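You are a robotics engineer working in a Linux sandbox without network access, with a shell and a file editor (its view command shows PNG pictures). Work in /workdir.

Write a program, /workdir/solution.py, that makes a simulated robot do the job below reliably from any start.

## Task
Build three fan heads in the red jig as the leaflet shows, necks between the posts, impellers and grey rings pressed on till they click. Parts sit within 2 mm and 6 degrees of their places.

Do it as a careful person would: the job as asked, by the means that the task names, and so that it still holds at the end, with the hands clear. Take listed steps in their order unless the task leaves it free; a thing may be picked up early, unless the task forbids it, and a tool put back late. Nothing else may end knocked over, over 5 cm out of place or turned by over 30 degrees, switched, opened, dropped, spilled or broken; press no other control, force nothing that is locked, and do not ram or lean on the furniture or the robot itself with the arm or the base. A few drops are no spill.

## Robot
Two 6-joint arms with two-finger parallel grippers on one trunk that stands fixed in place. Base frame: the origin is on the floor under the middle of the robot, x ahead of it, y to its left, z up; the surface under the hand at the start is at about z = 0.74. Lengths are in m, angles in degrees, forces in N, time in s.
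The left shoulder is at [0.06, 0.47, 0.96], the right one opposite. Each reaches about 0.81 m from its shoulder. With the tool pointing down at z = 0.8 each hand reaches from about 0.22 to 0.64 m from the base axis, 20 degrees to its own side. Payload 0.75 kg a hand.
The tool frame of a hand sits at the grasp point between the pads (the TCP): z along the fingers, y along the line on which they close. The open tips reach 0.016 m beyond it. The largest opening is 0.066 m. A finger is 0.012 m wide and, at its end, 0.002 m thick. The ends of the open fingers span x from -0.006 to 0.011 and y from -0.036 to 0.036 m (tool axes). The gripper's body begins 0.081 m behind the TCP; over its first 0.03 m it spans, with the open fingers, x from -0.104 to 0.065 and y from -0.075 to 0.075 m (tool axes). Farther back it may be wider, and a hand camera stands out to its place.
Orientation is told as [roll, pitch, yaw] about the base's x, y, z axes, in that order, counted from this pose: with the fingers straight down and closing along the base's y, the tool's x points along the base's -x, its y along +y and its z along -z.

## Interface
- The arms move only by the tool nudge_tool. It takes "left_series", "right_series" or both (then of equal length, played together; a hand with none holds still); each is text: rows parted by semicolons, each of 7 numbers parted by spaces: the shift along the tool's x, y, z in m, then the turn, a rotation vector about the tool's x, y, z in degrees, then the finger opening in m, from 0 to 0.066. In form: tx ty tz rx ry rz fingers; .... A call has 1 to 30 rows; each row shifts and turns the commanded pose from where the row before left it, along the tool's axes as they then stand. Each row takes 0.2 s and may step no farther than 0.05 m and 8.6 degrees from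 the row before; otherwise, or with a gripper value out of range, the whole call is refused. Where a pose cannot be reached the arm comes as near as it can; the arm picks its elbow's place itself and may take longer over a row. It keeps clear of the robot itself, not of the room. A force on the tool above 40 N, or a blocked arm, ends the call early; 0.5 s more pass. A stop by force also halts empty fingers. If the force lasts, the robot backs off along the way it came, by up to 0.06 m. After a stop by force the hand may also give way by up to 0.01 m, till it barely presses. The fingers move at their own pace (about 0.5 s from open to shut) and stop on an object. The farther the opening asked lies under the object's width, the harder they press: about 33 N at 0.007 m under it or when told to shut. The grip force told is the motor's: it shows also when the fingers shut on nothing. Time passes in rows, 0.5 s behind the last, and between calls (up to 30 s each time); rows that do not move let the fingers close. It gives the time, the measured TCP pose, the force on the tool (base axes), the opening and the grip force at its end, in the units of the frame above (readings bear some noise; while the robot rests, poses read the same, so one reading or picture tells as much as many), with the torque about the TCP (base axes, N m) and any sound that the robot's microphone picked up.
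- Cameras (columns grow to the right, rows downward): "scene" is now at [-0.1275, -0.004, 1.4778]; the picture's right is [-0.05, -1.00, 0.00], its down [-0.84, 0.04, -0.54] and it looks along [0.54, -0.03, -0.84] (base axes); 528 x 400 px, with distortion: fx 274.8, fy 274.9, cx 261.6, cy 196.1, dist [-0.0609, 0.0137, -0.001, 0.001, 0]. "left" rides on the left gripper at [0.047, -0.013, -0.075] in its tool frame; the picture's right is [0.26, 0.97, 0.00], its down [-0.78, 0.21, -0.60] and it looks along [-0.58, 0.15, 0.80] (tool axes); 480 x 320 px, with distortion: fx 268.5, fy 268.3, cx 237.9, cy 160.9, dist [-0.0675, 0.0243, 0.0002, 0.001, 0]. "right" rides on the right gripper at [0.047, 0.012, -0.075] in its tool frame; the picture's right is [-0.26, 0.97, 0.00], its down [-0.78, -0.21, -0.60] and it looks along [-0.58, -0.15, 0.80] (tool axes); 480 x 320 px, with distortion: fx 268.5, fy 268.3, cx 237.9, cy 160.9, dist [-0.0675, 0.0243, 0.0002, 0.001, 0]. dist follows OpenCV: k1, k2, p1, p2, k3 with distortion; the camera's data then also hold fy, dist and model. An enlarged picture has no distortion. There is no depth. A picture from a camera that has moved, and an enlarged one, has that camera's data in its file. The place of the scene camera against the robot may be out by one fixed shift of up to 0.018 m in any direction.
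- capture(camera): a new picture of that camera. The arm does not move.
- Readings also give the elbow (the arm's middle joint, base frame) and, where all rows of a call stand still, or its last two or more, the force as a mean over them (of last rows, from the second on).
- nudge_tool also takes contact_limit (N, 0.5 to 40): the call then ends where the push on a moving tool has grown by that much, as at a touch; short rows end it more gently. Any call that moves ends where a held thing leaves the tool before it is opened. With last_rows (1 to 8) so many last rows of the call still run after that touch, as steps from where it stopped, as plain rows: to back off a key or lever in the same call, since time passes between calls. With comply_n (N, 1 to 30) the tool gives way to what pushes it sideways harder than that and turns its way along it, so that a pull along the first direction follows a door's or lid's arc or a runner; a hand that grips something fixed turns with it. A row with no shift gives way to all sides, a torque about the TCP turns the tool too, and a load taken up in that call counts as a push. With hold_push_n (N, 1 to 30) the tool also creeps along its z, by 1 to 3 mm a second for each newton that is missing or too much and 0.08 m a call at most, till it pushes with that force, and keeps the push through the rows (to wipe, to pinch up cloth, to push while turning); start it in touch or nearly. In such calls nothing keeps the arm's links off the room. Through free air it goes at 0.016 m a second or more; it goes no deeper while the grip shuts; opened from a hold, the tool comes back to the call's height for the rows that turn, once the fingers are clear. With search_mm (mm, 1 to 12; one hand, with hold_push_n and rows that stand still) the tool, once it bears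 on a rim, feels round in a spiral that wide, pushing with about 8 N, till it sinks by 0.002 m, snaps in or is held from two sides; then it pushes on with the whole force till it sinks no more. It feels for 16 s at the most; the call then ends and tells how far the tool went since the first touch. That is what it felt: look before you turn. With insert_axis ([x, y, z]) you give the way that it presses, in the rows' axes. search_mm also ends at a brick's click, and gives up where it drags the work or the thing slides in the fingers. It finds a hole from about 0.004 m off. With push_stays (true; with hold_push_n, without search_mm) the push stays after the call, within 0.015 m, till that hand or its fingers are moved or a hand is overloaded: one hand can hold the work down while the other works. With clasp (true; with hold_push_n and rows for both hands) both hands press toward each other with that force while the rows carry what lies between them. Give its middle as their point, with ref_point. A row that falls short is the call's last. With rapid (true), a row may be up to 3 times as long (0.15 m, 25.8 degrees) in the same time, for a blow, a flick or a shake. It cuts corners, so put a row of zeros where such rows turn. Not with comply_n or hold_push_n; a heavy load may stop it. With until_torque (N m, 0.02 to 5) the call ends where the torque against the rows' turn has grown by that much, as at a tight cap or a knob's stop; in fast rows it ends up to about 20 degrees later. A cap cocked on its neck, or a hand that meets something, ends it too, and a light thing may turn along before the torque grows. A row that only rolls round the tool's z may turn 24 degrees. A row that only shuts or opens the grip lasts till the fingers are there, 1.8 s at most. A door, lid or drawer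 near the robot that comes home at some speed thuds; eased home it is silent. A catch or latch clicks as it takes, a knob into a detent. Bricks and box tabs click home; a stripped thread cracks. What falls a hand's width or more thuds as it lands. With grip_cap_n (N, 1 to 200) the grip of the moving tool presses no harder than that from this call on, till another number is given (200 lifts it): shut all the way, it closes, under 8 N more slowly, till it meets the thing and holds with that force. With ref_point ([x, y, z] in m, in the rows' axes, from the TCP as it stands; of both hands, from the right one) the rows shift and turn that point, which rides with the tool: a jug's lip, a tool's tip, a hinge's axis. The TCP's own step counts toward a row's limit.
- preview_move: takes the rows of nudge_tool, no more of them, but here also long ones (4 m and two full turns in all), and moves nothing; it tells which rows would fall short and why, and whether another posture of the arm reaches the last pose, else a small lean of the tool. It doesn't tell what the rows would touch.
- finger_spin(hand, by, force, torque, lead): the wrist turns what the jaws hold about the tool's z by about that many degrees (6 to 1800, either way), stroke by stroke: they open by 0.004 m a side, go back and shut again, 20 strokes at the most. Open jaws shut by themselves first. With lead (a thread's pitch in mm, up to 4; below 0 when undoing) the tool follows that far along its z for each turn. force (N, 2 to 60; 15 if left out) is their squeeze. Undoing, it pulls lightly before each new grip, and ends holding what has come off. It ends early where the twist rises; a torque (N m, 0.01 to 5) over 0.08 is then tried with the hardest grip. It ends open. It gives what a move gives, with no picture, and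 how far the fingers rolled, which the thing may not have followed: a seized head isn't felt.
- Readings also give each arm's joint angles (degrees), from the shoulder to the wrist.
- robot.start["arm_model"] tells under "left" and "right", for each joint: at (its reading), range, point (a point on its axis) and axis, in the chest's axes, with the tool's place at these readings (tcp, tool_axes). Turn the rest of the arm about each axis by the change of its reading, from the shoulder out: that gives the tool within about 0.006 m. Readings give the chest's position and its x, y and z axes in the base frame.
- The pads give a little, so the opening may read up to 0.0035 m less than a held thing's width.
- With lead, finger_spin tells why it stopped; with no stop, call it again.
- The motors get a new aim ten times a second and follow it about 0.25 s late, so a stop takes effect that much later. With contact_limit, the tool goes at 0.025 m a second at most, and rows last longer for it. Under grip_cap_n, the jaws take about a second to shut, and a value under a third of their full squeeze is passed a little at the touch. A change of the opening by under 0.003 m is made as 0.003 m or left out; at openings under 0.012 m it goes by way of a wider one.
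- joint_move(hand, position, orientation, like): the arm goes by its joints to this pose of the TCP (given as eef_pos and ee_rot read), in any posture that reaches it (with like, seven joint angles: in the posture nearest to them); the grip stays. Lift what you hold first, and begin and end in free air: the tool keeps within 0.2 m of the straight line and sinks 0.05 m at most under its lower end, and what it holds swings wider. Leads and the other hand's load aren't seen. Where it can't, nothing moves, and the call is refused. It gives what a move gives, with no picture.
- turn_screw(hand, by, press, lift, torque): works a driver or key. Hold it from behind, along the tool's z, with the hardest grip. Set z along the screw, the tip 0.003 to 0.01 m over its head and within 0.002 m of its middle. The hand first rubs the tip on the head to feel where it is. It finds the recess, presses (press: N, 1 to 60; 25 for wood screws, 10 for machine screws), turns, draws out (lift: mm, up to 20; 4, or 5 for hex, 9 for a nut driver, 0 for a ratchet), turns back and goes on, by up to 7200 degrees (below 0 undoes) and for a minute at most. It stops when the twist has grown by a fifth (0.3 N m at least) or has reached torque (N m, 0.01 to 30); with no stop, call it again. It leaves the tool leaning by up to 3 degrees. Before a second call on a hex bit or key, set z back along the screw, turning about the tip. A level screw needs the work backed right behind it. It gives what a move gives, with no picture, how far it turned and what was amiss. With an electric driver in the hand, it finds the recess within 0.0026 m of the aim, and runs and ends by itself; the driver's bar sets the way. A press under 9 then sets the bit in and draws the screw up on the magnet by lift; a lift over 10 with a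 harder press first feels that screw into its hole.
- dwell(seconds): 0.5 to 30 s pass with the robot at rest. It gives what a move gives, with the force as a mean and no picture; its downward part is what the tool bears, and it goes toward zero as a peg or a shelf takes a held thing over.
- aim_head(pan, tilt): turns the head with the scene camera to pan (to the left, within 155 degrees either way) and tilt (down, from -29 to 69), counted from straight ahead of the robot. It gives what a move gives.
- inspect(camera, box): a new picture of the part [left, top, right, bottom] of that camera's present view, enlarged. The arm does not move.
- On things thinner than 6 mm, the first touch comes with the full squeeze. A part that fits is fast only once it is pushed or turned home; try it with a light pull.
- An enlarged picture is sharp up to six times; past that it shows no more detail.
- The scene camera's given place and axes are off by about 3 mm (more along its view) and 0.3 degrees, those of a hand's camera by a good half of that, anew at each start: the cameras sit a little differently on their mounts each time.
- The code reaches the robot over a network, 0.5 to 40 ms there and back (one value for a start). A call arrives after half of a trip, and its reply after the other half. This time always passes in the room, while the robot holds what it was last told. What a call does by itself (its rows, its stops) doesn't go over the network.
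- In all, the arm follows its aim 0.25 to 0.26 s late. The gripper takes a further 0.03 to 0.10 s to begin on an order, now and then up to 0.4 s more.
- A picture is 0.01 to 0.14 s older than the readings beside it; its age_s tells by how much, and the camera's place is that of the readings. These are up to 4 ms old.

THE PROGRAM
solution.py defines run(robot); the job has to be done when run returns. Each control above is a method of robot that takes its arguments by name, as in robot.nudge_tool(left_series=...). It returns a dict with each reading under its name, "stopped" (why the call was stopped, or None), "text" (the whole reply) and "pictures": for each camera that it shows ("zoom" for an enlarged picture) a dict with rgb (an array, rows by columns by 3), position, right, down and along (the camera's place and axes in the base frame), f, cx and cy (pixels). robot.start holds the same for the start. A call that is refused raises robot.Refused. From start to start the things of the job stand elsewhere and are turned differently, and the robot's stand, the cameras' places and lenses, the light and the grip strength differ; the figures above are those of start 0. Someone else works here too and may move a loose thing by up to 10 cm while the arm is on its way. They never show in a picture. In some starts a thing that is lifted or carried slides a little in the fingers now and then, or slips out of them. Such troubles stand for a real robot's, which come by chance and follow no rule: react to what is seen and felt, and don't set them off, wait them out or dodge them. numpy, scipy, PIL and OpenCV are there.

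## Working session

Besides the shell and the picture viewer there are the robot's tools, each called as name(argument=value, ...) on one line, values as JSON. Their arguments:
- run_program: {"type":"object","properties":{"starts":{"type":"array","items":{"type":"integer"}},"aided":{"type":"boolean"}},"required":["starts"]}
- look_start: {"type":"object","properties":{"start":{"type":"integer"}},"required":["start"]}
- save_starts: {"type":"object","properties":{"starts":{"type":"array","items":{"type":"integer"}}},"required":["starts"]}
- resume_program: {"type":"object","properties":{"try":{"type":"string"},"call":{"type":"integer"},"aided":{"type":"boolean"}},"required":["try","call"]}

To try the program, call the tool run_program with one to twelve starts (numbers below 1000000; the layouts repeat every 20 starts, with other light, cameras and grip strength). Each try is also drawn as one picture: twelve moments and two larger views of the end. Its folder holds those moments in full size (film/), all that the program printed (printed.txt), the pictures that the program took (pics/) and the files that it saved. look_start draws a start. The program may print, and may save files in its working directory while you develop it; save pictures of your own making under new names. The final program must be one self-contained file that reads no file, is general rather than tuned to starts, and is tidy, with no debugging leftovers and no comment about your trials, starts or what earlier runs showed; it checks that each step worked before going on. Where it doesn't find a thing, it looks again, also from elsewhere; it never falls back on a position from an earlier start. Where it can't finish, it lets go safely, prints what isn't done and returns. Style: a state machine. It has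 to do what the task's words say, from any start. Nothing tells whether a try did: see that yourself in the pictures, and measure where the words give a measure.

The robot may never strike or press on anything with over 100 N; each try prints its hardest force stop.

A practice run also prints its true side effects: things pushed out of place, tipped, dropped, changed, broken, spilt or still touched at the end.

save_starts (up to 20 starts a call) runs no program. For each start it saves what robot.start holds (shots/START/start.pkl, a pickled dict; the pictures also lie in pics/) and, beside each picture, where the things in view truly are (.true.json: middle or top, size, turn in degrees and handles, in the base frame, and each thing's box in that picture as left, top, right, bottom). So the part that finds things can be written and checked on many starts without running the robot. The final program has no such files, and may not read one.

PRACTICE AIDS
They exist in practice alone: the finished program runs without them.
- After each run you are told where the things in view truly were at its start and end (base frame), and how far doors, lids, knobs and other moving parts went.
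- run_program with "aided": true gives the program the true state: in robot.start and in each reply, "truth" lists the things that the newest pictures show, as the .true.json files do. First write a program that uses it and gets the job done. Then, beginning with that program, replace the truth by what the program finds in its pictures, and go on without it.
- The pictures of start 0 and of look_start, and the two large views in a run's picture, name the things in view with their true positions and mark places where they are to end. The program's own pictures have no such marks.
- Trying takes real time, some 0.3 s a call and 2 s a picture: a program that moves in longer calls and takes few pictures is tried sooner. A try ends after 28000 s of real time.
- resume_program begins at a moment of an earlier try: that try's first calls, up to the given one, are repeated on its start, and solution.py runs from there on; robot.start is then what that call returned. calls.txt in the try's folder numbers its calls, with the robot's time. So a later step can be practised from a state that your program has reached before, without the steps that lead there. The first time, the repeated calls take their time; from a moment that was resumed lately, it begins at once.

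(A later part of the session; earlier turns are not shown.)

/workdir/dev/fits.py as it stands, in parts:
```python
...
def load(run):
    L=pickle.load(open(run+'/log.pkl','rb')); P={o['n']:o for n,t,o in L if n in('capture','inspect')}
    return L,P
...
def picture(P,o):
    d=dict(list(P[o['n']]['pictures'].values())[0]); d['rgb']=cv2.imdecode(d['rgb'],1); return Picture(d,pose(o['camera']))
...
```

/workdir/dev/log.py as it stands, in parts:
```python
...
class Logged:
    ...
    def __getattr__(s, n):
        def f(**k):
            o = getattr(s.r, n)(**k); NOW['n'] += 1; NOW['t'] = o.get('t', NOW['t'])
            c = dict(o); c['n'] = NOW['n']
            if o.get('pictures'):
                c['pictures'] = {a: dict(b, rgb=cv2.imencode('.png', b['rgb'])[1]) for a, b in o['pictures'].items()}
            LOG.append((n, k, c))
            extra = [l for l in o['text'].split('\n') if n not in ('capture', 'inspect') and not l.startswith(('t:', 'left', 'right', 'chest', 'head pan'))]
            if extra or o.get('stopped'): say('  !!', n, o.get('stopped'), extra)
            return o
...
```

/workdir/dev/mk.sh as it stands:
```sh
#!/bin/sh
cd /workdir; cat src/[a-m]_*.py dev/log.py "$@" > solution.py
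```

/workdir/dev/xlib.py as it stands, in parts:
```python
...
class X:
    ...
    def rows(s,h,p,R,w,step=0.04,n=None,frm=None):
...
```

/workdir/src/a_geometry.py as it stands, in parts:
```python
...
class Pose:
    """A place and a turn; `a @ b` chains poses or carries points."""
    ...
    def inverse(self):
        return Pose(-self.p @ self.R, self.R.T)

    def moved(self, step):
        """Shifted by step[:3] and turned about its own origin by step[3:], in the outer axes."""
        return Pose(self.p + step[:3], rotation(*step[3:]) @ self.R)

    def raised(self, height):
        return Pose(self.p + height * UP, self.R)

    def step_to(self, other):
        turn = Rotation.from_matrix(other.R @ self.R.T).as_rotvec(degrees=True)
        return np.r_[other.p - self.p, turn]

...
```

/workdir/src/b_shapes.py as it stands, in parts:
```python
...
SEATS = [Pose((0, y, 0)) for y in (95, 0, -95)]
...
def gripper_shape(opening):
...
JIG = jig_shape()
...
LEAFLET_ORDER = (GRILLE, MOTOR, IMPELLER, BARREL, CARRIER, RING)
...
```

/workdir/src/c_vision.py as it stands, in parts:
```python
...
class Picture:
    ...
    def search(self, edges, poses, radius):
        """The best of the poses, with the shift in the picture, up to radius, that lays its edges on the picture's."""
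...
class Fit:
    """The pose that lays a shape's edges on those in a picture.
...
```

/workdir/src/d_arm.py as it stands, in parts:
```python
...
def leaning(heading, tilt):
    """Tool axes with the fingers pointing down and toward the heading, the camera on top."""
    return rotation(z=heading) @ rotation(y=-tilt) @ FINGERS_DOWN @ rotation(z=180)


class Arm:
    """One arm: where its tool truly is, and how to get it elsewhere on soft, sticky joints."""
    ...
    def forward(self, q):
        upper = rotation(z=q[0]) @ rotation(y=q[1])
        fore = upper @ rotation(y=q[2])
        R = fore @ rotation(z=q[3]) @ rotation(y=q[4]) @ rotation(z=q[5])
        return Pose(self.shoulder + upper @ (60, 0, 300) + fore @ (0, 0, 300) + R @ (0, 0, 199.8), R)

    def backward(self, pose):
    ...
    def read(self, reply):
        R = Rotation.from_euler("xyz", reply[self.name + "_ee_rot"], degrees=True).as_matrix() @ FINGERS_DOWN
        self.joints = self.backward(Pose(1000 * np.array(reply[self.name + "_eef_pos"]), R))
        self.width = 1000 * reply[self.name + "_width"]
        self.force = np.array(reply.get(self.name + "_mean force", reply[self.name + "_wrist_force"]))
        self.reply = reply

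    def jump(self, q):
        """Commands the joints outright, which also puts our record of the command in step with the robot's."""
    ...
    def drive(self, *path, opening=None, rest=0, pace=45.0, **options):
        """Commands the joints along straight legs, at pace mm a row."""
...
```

```bash
cd /workdir && cat > dev/an17.py <<'E'
exec(open('/workdir/dev/dl.py').read())
L=pickle.load(open('runs/016_start0/log.pkl','rb'))
S=[o for n,t,o in L if n=='note' and t=='stiff']
for g in sorted(set(o['g'] for o in S)):
    s=[o for o in S if o['g']==g]
    tau=np.array([-(np.degrees(o['J'][:3]/1000).T@o['f']+o['J'][3:].T@o['m']) for o in s]); dq=np.array([o['dq'] for o in s])
    print(g,'K',np.array([np.polyfit(dq[:,j],tau[:,j],1)[0] for j in range(6)]),'1/',np.array([1/np.polyfit(tau[:,j],dq[:,j],1)[0] for j in range(6)]))
    if g==('left',50):
        for o,t in zip(s,tau): print(o['F'],(o['f']@o['u']).round(1),'tip',((o['tip']-s[0]['tip'])@o['u']).round(1),'dq',o['dq'],'tau',t)
E
python3 dev/an17.py
```

```text
('left', 20) K [ 1.34  4.36  4.31  1.06  1.57 -0.15] 1/ [ 1.35  4.68  5.17  1.09  1.89 -2.35]
('left', 50) K [-0.09  1.91  3.71  0.65  2.05  0.02] 1/ [-66.5    2.56   7.24   2.06   5.11   5.52]
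(0, 0, 5) [ 5.7 -0.8 -5.3] tip [0. 0. 0.] dq [ 0.02  5.2  -0.31  5.51 -5.56 -7.18] tau [ 0.31 -1.64  0.73  0.04  1.09  0.08]
(0, 0, 10) [ 3.4  0.  -2.4] tip [-1.2 -0.2 -0. ] dq [ 0.12  5.72  0.07  5.33 -6.02 -7.13] tau [ 0.1  -0.59  0.65 -0.21  0.67 -0.08]
(0, 0, 17) [0.5 0.2 1.7] tip [-5.9 -0.9 -3.8] dq [ 0.12  6.45 -0.03  5.63 -6.01 -7.1 ] tau [-0.11  1.    0.77 -0.15  0.16  0.07]
(4, 0, 17) [-3.7  1.   1.9] tip [-3.8 -1.3 -3.7] dq [ 0.11  6.27 -0.46  5.5  -5.88 -7.36] tau [-0.44  0.24 -1.05  0.05 -0.85 -0.07]
(8, 0, 17) [-6.8  1.5  1. ] tip [-1.1 -2.2 -2.3] dq [ 0.13  6.11 -0.55  5.75 -6.12 -7.32] tau [-0.73 -0.49 -2.33  0.34 -1.36  0.02]
(12, 0, 17) [-4.8  1.2 -0. ] tip [ 3.9 -4.3  0.8] dq [ 0.15  6.03 -0.48  6.06 -5.97 -7.61] tau [-0.68 -0.69 -1.87  0.33 -1.03  0.09]
(4, 0, 17) [ 3.  -0.1  1.2] tip [ 0.9 -3.4 -0.8] dq [ 0.16  6.25  0.21  5.68 -5.66 -7.63] tau [ 0.17  0.97  1.45 -0.43  0.57 -0.13]
(-4, 0, 17) [ 1.8 -0.1  2.1] tip [-9.4 -0.9 -5.9] dq [ 0.16  6.61  0.01  5.62 -5.81 -7.32] tau [ 0.13  1.3   1.35 -0.34  0.43 -0.04]
(-8, 0, 17) [1.1 0.  2.8] tip [-13.6   1.1  -8.2] dq [ 0.11  6.65  0.13  5.42 -5.98 -7.39] tau [ 0.15  1.48  1.2  -0.4   0.28 -0.13]
(-12, 0, 17) [ 2.9 -0.1  2.4] tip [-19.9   1.9 -12.7] dq [ 0.17  6.78 -0.44  5.04 -5.52 -6.8 ] tau [ 0.13  1.4   1.62 -0.41  0.47 -0.11]
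(-4, 0, 17) [-6.7  1.2  0.6] tip [-16.3   0.5 -11.5] dq [ 0.15  6.43 -0.84  5.79 -6.01 -7.03] tau [-0.71 -0.68 -2.42  0.48 -1.35  0.17]
(0, 0, 17) [-6.4  1.5  1.2] tip [-10.8   0.1  -8.5] dq [ 0.18  6.26 -0.71  5.43 -6.09 -7.42] tau [-0.7  -0.45 -2.26  0.29 -1.35 -0.03]
(0, 3, 17) [-6.7  1.   0.9] tip [-9.7  8.  -7. ] dq [ 0.57  6.26 -0.4   5.39 -6.04 -7.25] tau [-0.39 -0.34 -2.14  0.32 -1.08 -0.01]
(0, 6, 17) [-1.1  0.3  0.4] tip [-9.5 19.7 -6.7] dq [ 0.45  6.28 -0.35  5.34 -5.66 -7.08] tau [-0.02  0.07 -0.3   0.03 -0.12 -0.07]
(0, 9, 17) [ 0.2 -1.  -0.5] tip [-11.2  32.   -6.7] dq [ 0.25  6.32 -0.29  5.7  -5.61 -7.56] tau [ 0.38 -0.21 -0.04  0.14  0.06  0.06]
(0, 3, 17) [-4.1  1.1  0.9] tip [-10.4  10.7  -6.9] dq [ 0.26  6.27 -0.36  5.54 -6.29 -7.56] tau [-0.53 -0.27 -1.47  0.01 -0.97 -0.11]
(0, -3, 17) [-0.8  0.6  1.9] tip [ -6.7 -13.5  -7.1] dq [ 0.34  6.26 -0.59  4.97 -5.51 -6.73] tau [-0.26  0.61  0.02 -0.11 -0.33 -0.06]
(0, -6, 17) [-5.   1.3 -0.3] tip [ -8.3 -24.   -8.1] dq [ 0.22  6.16 -0.48  5.65 -6.14 -6.9 ] tau [-0.54 -0.86 -2.05  0.24 -1.07  0.02]
(0, -9, 17) [-6.1  2.1  0.4] tip [ -9.2 -35.7  -7.9] dq [ 0.27  6.26 -0.64  5.72 -6.26 -7.07] tau [-0.88 -0.74 -2.36  0.3  -1.38  0.09]
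(0, 0, 17) [-2.1  0.4  1.7] tip [-8.1 -3.7 -7.2] dq [ 0.5   6.22 -0.38  5.53 -5.86 -6.98] tau [-0.    0.52 -0.31 -0.02 -0.27 -0.1 ]
(0, 0, 8) [-2.4  0.8 -4. ] tip [-4.8 -3.4 -3.9] dq [ 0.49  5.28 -0.35  5.97 -6.17 -7.23] tau [-0.38 -2.04 -1.88  0.44 -0.37  0.11]
(0, 0, 0) [ 0.1 -0.4 -5.6] tip [ 2.2 -3.7  3.1] dq [ 0.52  4.71 -0.1   5.8  -6.04 -7.13] tau [ 0.06 -2.63 -1.52  0.56  0.04  0.13]
('right', 20) K [1.36 3.3  2.73 1.02 1.35 0.03] 1/ [1.37 3.73 3.68 1.04 1.48 5.47]
('right', 50) K [ 3.42  1.9   2.97  0.72  2.36 -0.15] 1/ [ 8.54  2.68 19.74  1.35  2.94 -1.19]
```

```bash
cd /workdir && cat runs/016_start0/log.txt | cut -c1-330 | head; sed -i "s/g==('left',50)/g==('right',20)/" dev/an17.py; python3 dev/an17.py | grep -v "^('left"
```

```text
('right', 20) K [1.36 3.3  2.73 1.02 1.35 0.03] 1/ [1.37 3.73 3.68 1.04 1.48 5.47]
(0, 0, 5) [4.1 0.1 7. ] tip [0. 0. 0.] dq [-0.03 -0.39 -0.48  0.12  0.18 -0.1 ] tau [ 0.01  4.09  3.2   0.05  0.81 -0.03]
(0, 0, 10) [1.7 0.1 8.1] tip [ 0.1 -0.1  0.1] dq [-0.02  0.15 -0.15  0.16  0.27 -0.08] tau [ 0.    4.21  2.61  0.04  0.46 -0.03]
(0, 0, 17) [-1.9 -0.3 13.7] tip [-0.1 -0.2  0.1] dq [-0.01  0.92  0.24  0.21  0.44 -0.07] tau [ 0.2   6.5   2.86  0.11  0.17 -0.06]
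(4, 0, 17) [-6.3  0.3 15.4] tip [ 0.1 -0.2  0.1] dq [-0.02  0.69 -0.1   0.17 -0.25 -0.07] tau [-0.07  6.35  1.48 -0.03 -0.73 -0.08]
(8, 0, 17) [-6.6 -0.1 17.7] tip [ 0.2 -0.1  0. ] dq [-0.03  0.47 -0.49  0.12 -0.91 -0.08] tau [ 0.05  6.88  1.4   0.04 -1.25 -0.02]
(12, 0, 17) [-12.    0.   16.7] tip [ 0.4 -0.   0. ] dq [-0.05  0.26 -0.86  0.08 -1.59 -0.09] tau [-0.01  5.19 -1.1   0.02 -2.45 -0.01]
(4, 0, 17) [-4.5  0.7 15.6] tip [ 0.3 -0.1  0.1] dq [ 0.02  0.68 -0.08 -0.   -0.21  0.2 ] tau [-0.33  6.77  2.18 -0.   -0.41 -0.04]
(-4, 0, 17) [-0.4  0.8 15.2] tip [ 0.1 -0.2  0.1] dq [0.02 1.03 0.83 0.16 0.92 0.13] tau [-0.34  7.68  4.   -0.02  0.68 -0.08]
(-8, 0, 17) [ 3.2  0.3 14.1] tip [ 0.1 -0.3  0.2] dq [0.03 1.25 1.22 0.22 1.57 0.02] tau [-0.19  8.06  5.31  0.14  1.49  0.04]
(-12, 0, 17) [12.4 -0.5 14.1] tip [ 0.  -0.4  0.2] dq [ 0.05  1.44  1.63  0.28  2.22 -0.08] tau [0.17 9.95 8.97 0.28 3.33 0.05]
(-4, 0, 17) [ 1.3  0.6 13.4] tip [ 0.  -0.3  0.1] dq [ 0.04  1.    0.91  0.13  0.77 -0.03] tau [-0.23  7.15  4.21  0.02  0.95 -0.08]
(0, 0, 17) [-1.5  0.2 15.4] tip [ 0.2 -0.3  0.1] dq [ 0.    0.72  0.69  0.15 -0.13 -0.1 ] tau [-0.06  7.02  3.05 -0.01 -0.1  -0.04]
(0, 3, 17) [-2.5 -3.1 16.3] tip [ 0.1 -0.3 -0. ] dq [ 1.22  0.72  0.64  0.58 -0.13 -0.11] tau [ 1.55  7.52  3.14  0.54 -0.07 -0.03]
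(0, 6, 17) [ 1.1 -6.7 16.9] tip [-0.  -0.4 -0. ] dq [ 2.43  0.82  0.4   1.15  0.14 -0.24] tau [ 3.45  8.26  4.41  0.94  0.36 -0.17]
(0, 9, 17) [ 1.8 -9.6 16.8] tip [-0.2 -0.3 -0.1] dq [ 3.66  0.83  0.34  1.53  0.15 -0.01] tau [ 4.79  8.39  4.66  1.5   0.46 -0.06]
(0, 3, 17) [ 0.5 -3.9 13.6] tip [ 0.  -0.2  0. ] dq [ 1.18  0.86  0.31  0.76  0.34 -0.09] tau [ 1.96  6.72  3.55  0.62  0.35 -0.04]
(0, -3, 17) [-1.8  3.1 14.6] tip [ 0.2 -0.2  0.1] dq [-1.27  0.85  0.39 -0.09  0.37 -0.09] tau [-1.5   6.83  3.02 -0.37  0.13 -0.01]
(0, -6, 17) [ 2.3  6.9 14.9] tip [ 0.4 -0.1  0.2] dq [-2.47  0.86  0.41 -0.64  0.43 -0.07] tau [-3.35  7.75  4.66 -0.78  0.89 -0.01]
(0, -9, 17) [ 1.9 10.3 14.6] tip [ 0.5 -0.1  0.2] dq [-3.65  0.87  0.41 -1.19  0.52 -0.03] tau [-5.03  7.6   4.53 -1.38  0.94 -0.01]
(0, 0, 17) [-1.   0.8 14.1] tip [ 0.1 -0.2  0.1] dq [ 0.05  0.86  0.38 -0.01  0.32  0.16] tau [-0.29  6.92  3.35 -0.05  0.38 -0.1 ]
(0, 0, 8) [-0.9  0.6  7.2] tip [0.1 0.  0.1] dq [ 0.03 -0.1  -0.19 -0.08  0.13  0.13] tau [-0.26  3.5   1.63 -0.05  0.2  -0.03]
(0, 0, 0) [3.2 0.3 1.2] tip [ 0.9 -0.   0.1] dq [ 0.   -0.97 -0.68 -0.03  0.16  0.12] tau [-0.12  1.13  1.47 -0.06  0.57 -0.04]
('right', 50) K [ 3.42  1.9   2.97  0.72  2.36 -0.15] 1/ [ 8.54  2.68 19.74  1.35  2.94 -1.19]
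```

```bash
cd /workdir && cat > /tmp/t.py <<'E'
exec(open('/workdir/dev/an16.py').read().split("D=[")[0])
for i,r in enumerate(rows[22:30]): print(r[0],r[1].round(1),r[2],r[7],r[4])
N=[(k,o) for n,k,o in L if n=='nudge_tool']
for i in (24,25,26): print(N[i][1]['text'][:700]); print(list(N[i][0].values())[0][:400])
E
python3 /tmp/t.py runs/016_start0 | grep -v "^right_\|^chest\|^left_[twg]"
```

```text
left [-57.9  39.9  91.    4.6  41.7 155.5] [-0.02 -0.18 -0.04  0.02 -0.06 -0.19] 3 [-3.   5.7  7.7]
left [-57.9  39.9  91.    4.7  41.5 155.4] [ 0.02 -1.04 -0.54 -0.04 -0.05 -0.05] 3 [-1.6  0.4  0.5]
left [-57.9  28.9  89.1   3.8  54.3 156.6] [-0.   -1.7  -1.14 -0.4   0.48  0.57] 3 [-0.3  0.4 -4.2]
left [-67.8  33.1 101.   44.2  38.5  85.2] [ 0.09  2.02 -0.18  2.07 -1.31 -2.54] 10 [ 0.8 -1.5  3.8]
left [-67.8  33.1 101.   44.2  38.3  85.2] [ 0.31  7.54 -1.66  7.06 -4.36 -8.72] 7 [ 0.4 -1.1  5. ]
left [-67.8  27.4 101.1  38.4  43.8  92.4] [ 0.02  5.2  -0.31  5.51 -5.56 -7.18] 4 [ 2.2 -6.1 -4.4]
left [-67.9  27.4 101.   38.2  44.2  92.3] [ 0.12  5.72  0.07  5.33 -6.02 -7.13] 3 [ 2.4 -1.9 -1.5]
left [-67.9  27.4 101.6  37.4  44.2  92.3] [ 0.12  6.45 -0.03  5.63 -6.01 -7.1 ] 3 [-0.7  3.1  1.5]
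t: 38.8
left_eef_pos: [0.3294, 0.0615, 0.8549]
left_ee_rot: [-0.1, 8.3, 143.5]
left_joint angles: [57.8, 29.0, 0.0, 89.0, -3.8, 54.3, -156.6]
left_elbow: [0.165, 0.3029, 1.1929]
left joints allow a turn about the tool's z of: [10.0, -330.0]
0.0077250 0.0010348 -0.0343931 -0.1108869 0.2090805 0.0610232 0.0000000; 0.0053542 0.0003260 -0.0349974 -0.1686545 0.1865621 0.0887225 0.0000000; 0.0029239 -0.0003626 -0.0354253 -0.2228392 0.1668072 0.1230207 0.0000000
t: 40.9
left_eef_pos: [0.3215, 0.058, 0.7973]
left_ee_rot: [0.9, 30.1, 173.7]
left_joint angles: [67.8, 33.2, 0.0, 100.9, -44.2, 38.4, -85.2]
left_elbow: [0.1411, 0.2723, 1.179]
left hand out of reach, approached as far as the arm can: row 8 (row 8: the arm would meet the robot's body; short by 0.016 m and 0.0 degrees)
-0.0032573 -0.0024978 0.0032001 3.6292930 2.3163723 -5.4359492 0.0000000; -0.0022827 -0.0014435 0.0020096 2.8922634 2.9652310 -5.2116276 0.0000000; -0.0016596 -0.0001960 0.0008420 2.0445790 3.4272557 -5.0078051 0.0000000; -0.0014230 0.0011652 -0.0002892 1.1314580 3.6847812 -4.8241610 0.0000000; -0.0015923 0.0025533 -0.0013718 0.2004144 3.7310176 -4.6601123 0.0000000; -0.0021693 0.0038774 -0.002394
t: 41.7
left_eef_pos: [0.3216, 0.0579, 0.7972]
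left_ee_rot: [1.0, 30.1, 173.7]
left_joint angles: [67.8, 33.2, 0.0, 100.9, -44.3, 38.4, -85.1]
left_elbow: [0.141, 0.2719, 1.1779]
left hand out of reach, approached as far as the arm can: row 1 (row 1: the arm would meet the robot's body; short by 0.008 m and 0.0 degrees)
-0.0025841 0.0007783 0.0066543 -0.0730662 0.1169565 -0.1220782 0.0000000; -0.0027497 0.0006856 0.0066451 -0.0825323 0.0926723 -0.1149259 0.0000000; -0.0029128 0.0005884 0.0066344 -0.0911717 0.0680227 -0.1082132 0.0000000; -0.0030730 0.0004869 0.0066222 -0.0989717 0.0430398 -0.1019393 0.0000000; -0.0032304 0.0003813 0.0066086 -0.1059207 0.0177562 -0.0961029 0.0000000; 0.0000000 0.0000000 0.0000000 
```

```bash
cd /workdir
python3 - <<'E'
import pickle
L=pickle.load(open('/workdir/runs/015_start12/log.pkl','rb'))
print([o['n'] for n,k,o in L if n=='nudge_tool' and 'out of reach' in o['text']])
L=pickle.load(open('/workdir/runs/016_start0/log.pkl','rb'))
print([[k for k in o if 'reach' in k or 'reach' in str(o[k]) and k!='text'] for n,k,o in L if n=='nudge_tool' and 'out of reach' in o['text']][:2])
E
sed -i "s/not l.startswith(('t:', 'left', 'right', 'chest', 'head pan'))/not l.startswith(('t:', 'left_', 'right_', 'left joints', 'right joints', 'chest', 'head pan'))/" dev/log.py
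cat > dev/x7.py <<'E'
import re
def run(robot):
    A=[Arm(robot,h) for h in('left','right')]
    for a in A: a.jump(a.home)
    a=A[0]; first=True
    for z in (765,880):
      for y in (-60,0,60,160,260,360):
        out=[]
        for h,tilt in ((-90,30),(-40,30),(-20,30),(0,30),(20,30),(-20,40),(-20,24)):
            T=Pose((420,y,z),leaning(h,tilt)); a.drive(a.backward(T.raised(900-z)))
            pose=a.forward(a.command); rows=[]
            for i in range(26):
                nx=T.moved([-10*i,0,0,0,0,0]); rows.append(Pose().step_to(pose.inverse()@nx)); pose=nx
            r=robot.preview_move(left_series='; '.join(' '.join('%.6f'%v for v in (*x[:3]/1000,*x[3:],.066)) for x in rows))
            if first: print(r['text'][:900],[k for k in r]); first=False
            m=re.search(r"rows? (\d+)[^;]*?body",r['text'])
            if m:
                x=420-10*(int(m.group(1))-1); U=Pose((x,y,z),T.R); out.append('%d/%d: x%d w%s'%(h,tilt,x,(U@(0,0,-199.8)).round().astype(int)[:2]))
            else: out.append('%d/%d: ok'%(h,tilt))
        print(z,y,' | '.join(out))
E
dev/mk.sh dev/x7.py
```

```text
[]
[['left hand out of reach, approached as far as the arm can'], ['left hand out of reach, approached as far as the arm can']]
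```

run_program(starts=[0], aided=true)

```text
start 0: the program ran to its end; ended at 316 s after 195 calls; force stops 0; side effects: none; picture: runs/017_start0/film.png
truly, at the start (base frame, m): rear grille middle [0.57, 0.167, 0.752], turned -80.0 degrees; small motor middle [0.528, -0.301, 0.758], turned 22.0 degrees; head barrel middle [0.481, 0.169, 0.762], turned -97.0 degrees; circuit board carrier middle [0.679, -0.333, 0.752], turned 156.0 degrees; rear grille middle [0.572, 0.261, 0.752], turned -57.0 degrees; small motor middle [0.508, -0.388, 0.758], turned 31.0 degrees; head barrel middle [0.481, 0.259, 0.762], turned -91.0 degrees; circuit board carrier middle [0.66, -0.42, 0.752], turned -26.0 degrees; rear grille middle [0.571, 0.349, 0.752], turned 111.0 degrees; small motor middle [0.489, -0.479, 0.758], turned -77.0 degrees; head barrel middle [0.48, 0.347, 0.762], turned -85.0 degrees; circuit board carrier middle [0.64, -0.506, 0.752], turned -79.0 degrees; black impeller middle [0.594, -0.317, 0.752], turned 83.0 degrees; grey front ring middle [0.656, 0.172, 0.75], turned -120.0 degrees; black impeller middle [0.58, -0.405, 0.752], turned 151.0 degrees; grey front ring middle [0.655, 0.258, 0.75], turned -95.0 degrees
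truly, at the end (base frame, m): rear grille middle [0.57, 0.167, 0.752], turned -80.0 degrees; small motor middle [0.528, -0.301, 0.758], turned 22.0 degrees; head barrel middle [0.481, 0.169, 0.762], turned -97.0 degrees; circuit board carrier middle [0.679, -0.333, 0.752], turned 156.0 degrees; rear grille middle [0.572, 0.261, 0.752], turned -57.0 degrees; small motor middle [0.508, -0.388, 0.758], turned 31.0 degrees; head barrel middle [0.481, 0.259, 0.762], turned -91.0 degrees; circuit board carrier middle [0.66, -0.42, 0.752], turned -26.0 degrees; rear grille middle [0.571, 0.349, 0.752], turned 111.0 degrees; small motor middle [0.489, -0.479, 0.758], turned -77.0 degrees; head barrel middle [0.48, 0.347, 0.762], turned -85.0 degrees; circuit board carrier middle [0.64, -0.506, 0.752], turned -79.0 degrees; black impeller middle [0.594, -0.317, 0.752], turned 83.0 degrees; grey front ring middle [0.656, 0.172, 0.75], turned -120.0 degrees; black impeller middle [0.58, -0.405, 0.752], turned 151.0 degrees; grey front ring middle [0.655, 0.258, 0.75], turned -95.0 degrees
left hand would fall short: row 18, 19, 20, 21, 22, 23, 24, 25, 26 (row 18: the arm would meet the robot's body; short by 0.004 m and 0.0 degrees; no clear posture reaches the last pose from here) ['stopped', 'text', 'left hand would fall short', 'truth', 'pictures']
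765 -60 -90/30: x250 w[250  40] | -40/30: x300 w[223   4] | -20/30: x320 w[226 -26] | 0/30: x330 w[230 -60] | 20/30: ok | -20/40: x330 w[209 -16] | -20/24: x320 w[244 -32]
765 0 -90/30: x250 w[250 100] | -40/30: x300 w[223  64] | -20/30: x320 w[226  34] | 0/30: x330 w[230   0] | 20/30: x320 w[226 -34] | -20/40: x330 w[209  44] | -20/24: x320 w[244  28]
765 60 -90/30: x250 w[250 160] | -40/30: x300 w[223 124] | -20/30: x320 w[226  94] | 0/30: x330 w[230  60] | 20/30: x320 w[226  26] | -20/40: x330 w[209 104] | -20/24: x320 w[244  88]
765 160 -90/30: x250 w[250 260] | -40/30: x300 w[223 224] | -20/30: x320 w[226 194] | 0/30: x330 w[230 160] | 20/30: x320 w[226 126] | -20/40: x330 w[209 204] | -20/24: x320 w[244 188]
765 260 -90/30: x250 w[250 360] | -40/30: ok | -20/30: x320 w[226 294] | 0/30: x330 w[230 260] | 20/30: x320 w[226 226] | -20/40: x330 w[209 304] | -20/24: x320 w[244 288]
765 360 -90/30: x250 w[250 460] | -40/30: x300 w[223 424] | -20/30: ok | 0/30: x330 w[230 360] | 20/30: x320 w[226 326] | -20/40: ok | -20/24: ok
880 -60 -90/30: ok | -40/30: ok | -20/30: ok | 0/30: ok | 20/30: ok | -20/40: ok | -20/24: ok
880 0 -90/30: ok | -40/30: ok | -20/30: ok | 0/30: ok | 20/30: ok | -20/40: ok | -20/24: ok
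880 60 -90/30: ok | -40/30: ok | -20/30: ok | 0/30: ok | 20/30: ok | -20/40: ok | -20/24: ok
880 160 -90/30: ok | -40/30: ok | -20/30: ok | 0/30: ok | 20/30: ok | -20/40: ok | -20/24: ok
880 260 -90/30: ok | -40/30: ok | -20/30: ok | 0/30: ok | 20/30: ok | -20/40: ok | -20/24: ok
880 360 -90/30: x180 w[180 460] | -40/30: x250 w[173 424] | -20/30: ok | 0/30: x180 w[ 80 360] | 20/30: x180 w[ 86 326] | -20/40: x300 w[179 404] | -20/24: ok
```

```bash
cd /workdir
cat > dev/an18.py <<'E'
exec(open('/workdir/dev/fits.py').read().split("if __name__")[0])
import collections
KS={K.name:K for K in LEAFLET_ORDER}
def others(o,width):
    return [(KS[n].shape if n in KS else JIG if n=='jig' else gripper_shape(width),pose(p)) for n,p in o['others']]
def fits(run):
    L,P=load(run); w=66; out=[]
    for n,t,o in L:
        if n in('nudge_tool','joint_move'): last=o; h=t.get('hand') or ('left' if 'left_series' in t else 'right'); w=1000*o[h+'_width']
        if n=='fit': out.append((t,o,w,h))
    return L,P,out
if __name__=='__main__':
  L,P,F=fits(sys.argv[1]); R=collections.defaultdict(list); D=[]
  for i,(t,o,w,h) in enumerate(F):
    if t in KS and o['pose'][1][2]<2 and w>KS[t].opening-1.5 and abs(o['pose'][1][1])+abs(o['pose'][1][0])>120:
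        pic=picture(P,o); f=Fit(pic,KS[t].shape,pose(o['pose']),[9,9,9,.3,.3,9],others(o,w))
        floor=-10 if abs(o['pose'][1][1])<60 else -6
        R[t,'loose'].append(f.pose.p[2]-floor)
    if t in KS and o['doubt']==[2,2,3,1,1,5]:
        b=F[i-1][1]; pic=picture(P,b); oth=[x for x in others(o,w) if x[0] is not JIG]+[(KS[t].shape,pose(o['pose']))]
        j=Fit(pic,JIG,Pose(),[3,3,3,.5,.5,.5],oth,radius=3); pic.camera=j.pose.inverse()@pic.camera
        f=Fit(pic,KS[t].shape,pose(o['pose']),[9,9,9,1,1,9],others(o,w),radius=3)
        print(t[-8:],'jig %.2f/%d'%(j.match,j.count),'m %.2f'%f.match,(f.pose.p-SEATS[int(round(1-f.pose.p[1]/95))].raised(KS[t].seated).p),'tilt %.1f'%f.pose.tilt)
  for k,v in R.items(): print(k,np.array(v).round(1))
E
python3 dev/an18.py runs/015_start12
```

```text
r grille jig 1.00/204 m 0.94 [-0.27  0.19  0.23] tilt 0.7
r grille jig 1.00/264 m 0.90 [-0.16 -0.49  0.18] tilt 0.5
r grille jig 1.00/212 m 0.93 [-0.48 -0.41  0.34] tilt 0.6
motor jig 1.00/117 m 0.55 [-0.24  0.49 -3.09] tilt 0.8
motor jig 0.99/159 m 0.71 [-0.51 -0.06 -4.13] tilt 1.1
motor jig 0.98/102 m 0.70 [-0.89 -0.51 -5.42] tilt 0.1
impeller jig 0.99/275 m 0.63 [0.85 0.57 1.59] tilt 0.4
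impeller jig 1.00/206 m 0.67 [ 0.03 -0.06  0.98] tilt 0.3
impeller jig 1.00/145 m 0.69 [ 0.11 -0.24  0.87] tilt 0.5
barrel jig 1.00/224 m 0.89 [-0.12  0.43 -0.11] tilt 0.2
barrel jig 0.99/163 m 0.89 [-0.55  0.48  0.13] tilt 0.6
barrel jig 1.00/145 m 0.89 [-1.08 -0.87 -0.15] tilt 0.3
 carrier jig 1.00/178 m 0.91 [-1.17 -0.13  1.91] tilt 0.1
 carrier jig 1.00/206 m 0.98 [-1.06 -1.    1.63] tilt 0.0
 carrier jig 0.99/187 m 0.91 [-0.78 -0.15  1.89] tilt 0.4
rey ring jig 0.93/225 m 0.90 [-0.23  0.58  0.68] tilt 0.3
rey ring jig 0.99/181 m 0.90 [ 2.42  0.05 -0.09] tilt 0.3
rey ring jig 0.82/206 m 0.92 [0.7  0.52 0.6 ] tilt 0.5
('rear grille', 'loose') [-0.4 -0.3 -0.7 -0.5 -1.  -1.   0.4  0.5]
('motor', 'loose') [-3.9 -1.3 -3.1 -3.1 -2.9 -1.3 -3.  -4. ]
('impeller', 'loose') [0.9 0.7 1.9 1.3 0.8 0.6 0.4 0.2]
('barrel', 'loose') [-0.8 -0.6 -1.  -0.9 -1.4 -1.2  0.2  0.4]
('circuit board carrier', 'loose') [1.3 1.5 2.  2.1 1.4 1.4 0.8 1. ]
('grey ring', 'loose') [-0.3 -0.4 -1.  -0.6  0.1  0.4 -1.1 -1.   0.5  0.3]
```

```bash
cd /workdir; ls -la src dev; wc -l src/*.py
```

```text
dev:
total 216
drwxr-xr-x 2 agent agent 4096 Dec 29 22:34 .
drwxr-xr-x 8 agent agent 4096 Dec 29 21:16 ..
-rw-r--r-- 1 agent agent  875 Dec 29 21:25 an10.py
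-rw-r--r-- 1 agent agent 1109 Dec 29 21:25 an11.py
-rw-r--r-- 1 agent agent 1541 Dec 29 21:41 an13.py
-rw-r--r-- 1 agent agent 1271 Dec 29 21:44 an14.py
-rw-r--r-- 1 agent agent  858 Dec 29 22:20 an15.py
-rw-r--r-- 1 agent agent 1212 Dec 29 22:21 an16.py
-rw-r--r-- 1 agent agent  656 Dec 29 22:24 an17.py
-rw-r--r-- 1 agent agent 1521 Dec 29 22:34 an18.py
-rw-r--r-- 1 agent agent  777 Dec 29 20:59 an5.py
-rw-r--r-- 1 agent agent  466 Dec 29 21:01 an6.py
-rw-r--r-- 1 agent agent  787 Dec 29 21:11 an7.py
-rw-r--r-- 1 agent agent  856 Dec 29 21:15 an8.py
-rw-r--r-- 1 agent agent  740 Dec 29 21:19 an9.py
-rw-r--r-- 1 agent agent 1074 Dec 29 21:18 blade.py
-rw-r--r-- 1 agent agent  630 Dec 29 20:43 cam.py
-rw-r--r-- 1 agent agent 1222 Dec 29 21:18 circ.py
-rw-r--r-- 1 agent agent 2211 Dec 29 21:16 dl.py
-rw-r--r-- 1 agent agent  746 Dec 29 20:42 e1.py
-rw-r--r-- 1 agent agent  684 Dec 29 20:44 e2.py
-rw-r--r-- 1 agent agent 1151 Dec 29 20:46 e3.py
-rw-r--r-- 1 agent agent 1682 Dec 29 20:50 e4.py
-rw-r--r-- 1 agent agent 1120 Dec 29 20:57 e5.py
-rw-r--r-- 1 agent agent  857 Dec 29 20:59 e6.py
-rw-r--r-- 1 agent agent 2417 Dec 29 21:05 e7.py
-rw-r--r-- 1 agent agent 1928 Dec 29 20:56 err1.py
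-rw-r--r-- 1 agent agent 1805 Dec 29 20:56 err2.py
-rw-r--r-- 1 agent agent 1053 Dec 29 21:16 fing.py
-rw-r--r-- 1 agent agent 1187 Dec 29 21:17 fing2.py
-rw-r--r-- 1 agent agent 3092 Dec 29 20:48 fit0.py
-rw-r--r-- 1 agent agent 1392 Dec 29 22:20 fits.py
-rw-r--r-- 1 agent agent 1302 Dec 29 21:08 grip.py
-rw-r--r-- 1 agent agent 5547 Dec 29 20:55 jigba.py
-rw-r--r-- 1 agent agent 3464 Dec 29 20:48 jigfit.py
-rw-r--r-- 1 agent agent  422 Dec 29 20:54 ld.py
-rw-r--r-- 1 agent agent 2703 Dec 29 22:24 log.py
-rwxr-xr-x 1 agent agent   72 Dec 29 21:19 mk.sh
-rw-r--r-- 1 agent agent  624 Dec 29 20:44 mont.py
-rw-r--r-- 1 agent agent 1043 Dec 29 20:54 plot.py
-rw-r--r-- 1 agent agent 2328 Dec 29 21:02 prof.py
-rw-r--r-- 1 agent agent 2368 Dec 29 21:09 prof2.py
-rw-r--r-- 1 agent agent 1484 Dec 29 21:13 tri.py
-rw-r--r-- 1 agent agent 1165 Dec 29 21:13 tri2.py
-rw-r--r-- 1 agent agent 1164 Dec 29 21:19 x1.py
-rw-r--r-- 1 agent agent 1897 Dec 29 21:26 x2.py
-rw-r--r-- 1 agent agent 2304 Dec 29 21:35 x3.py
-rw-r--r-- 1 agent agent 1016 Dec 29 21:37 x4.py
-rw-r--r-- 1 agent agent  274 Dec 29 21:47 x5.py
-rw-r--r-- 1 agent agent 1122 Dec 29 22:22 x6.py
-rw-r--r-- 1 agent agent 1065 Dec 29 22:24 x7.py
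-rw-r--r-- 1 agent agent 5330 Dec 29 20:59 xlib.py

src:
total 72
drwxr-xr-x 2 agent agent  4096 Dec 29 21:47 .
drwxr-xr-x 8 agent agent  4096 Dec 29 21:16 ..
-rw-r--r-- 1 agent agent  5632 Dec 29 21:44 a_geometry.py
-rw-r--r-- 1 agent agent  6212 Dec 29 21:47 b_shapes.py
-rw-r--r-- 1 agent agent  9506 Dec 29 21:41 c_vision.py
-rw-r--r-- 1 agent agent  8526 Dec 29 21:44 d_arm.py
-rw-r--r-- 1 agent agent  4742 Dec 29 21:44 e_bench.py
-rw-r--r-- 1 agent agent  3213 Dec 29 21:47 f_plan.py
-rw-r--r-- 1 agent agent 10113 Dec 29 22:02 g_job.py
  149 src/a_geometry.py
  110 src/b_shapes.py
  178 src/c_vision.py
  172 src/d_arm.py
   95 src/e_bench.py
   71 src/f_plan.py
  224 src/g_job.py
  999 total
```

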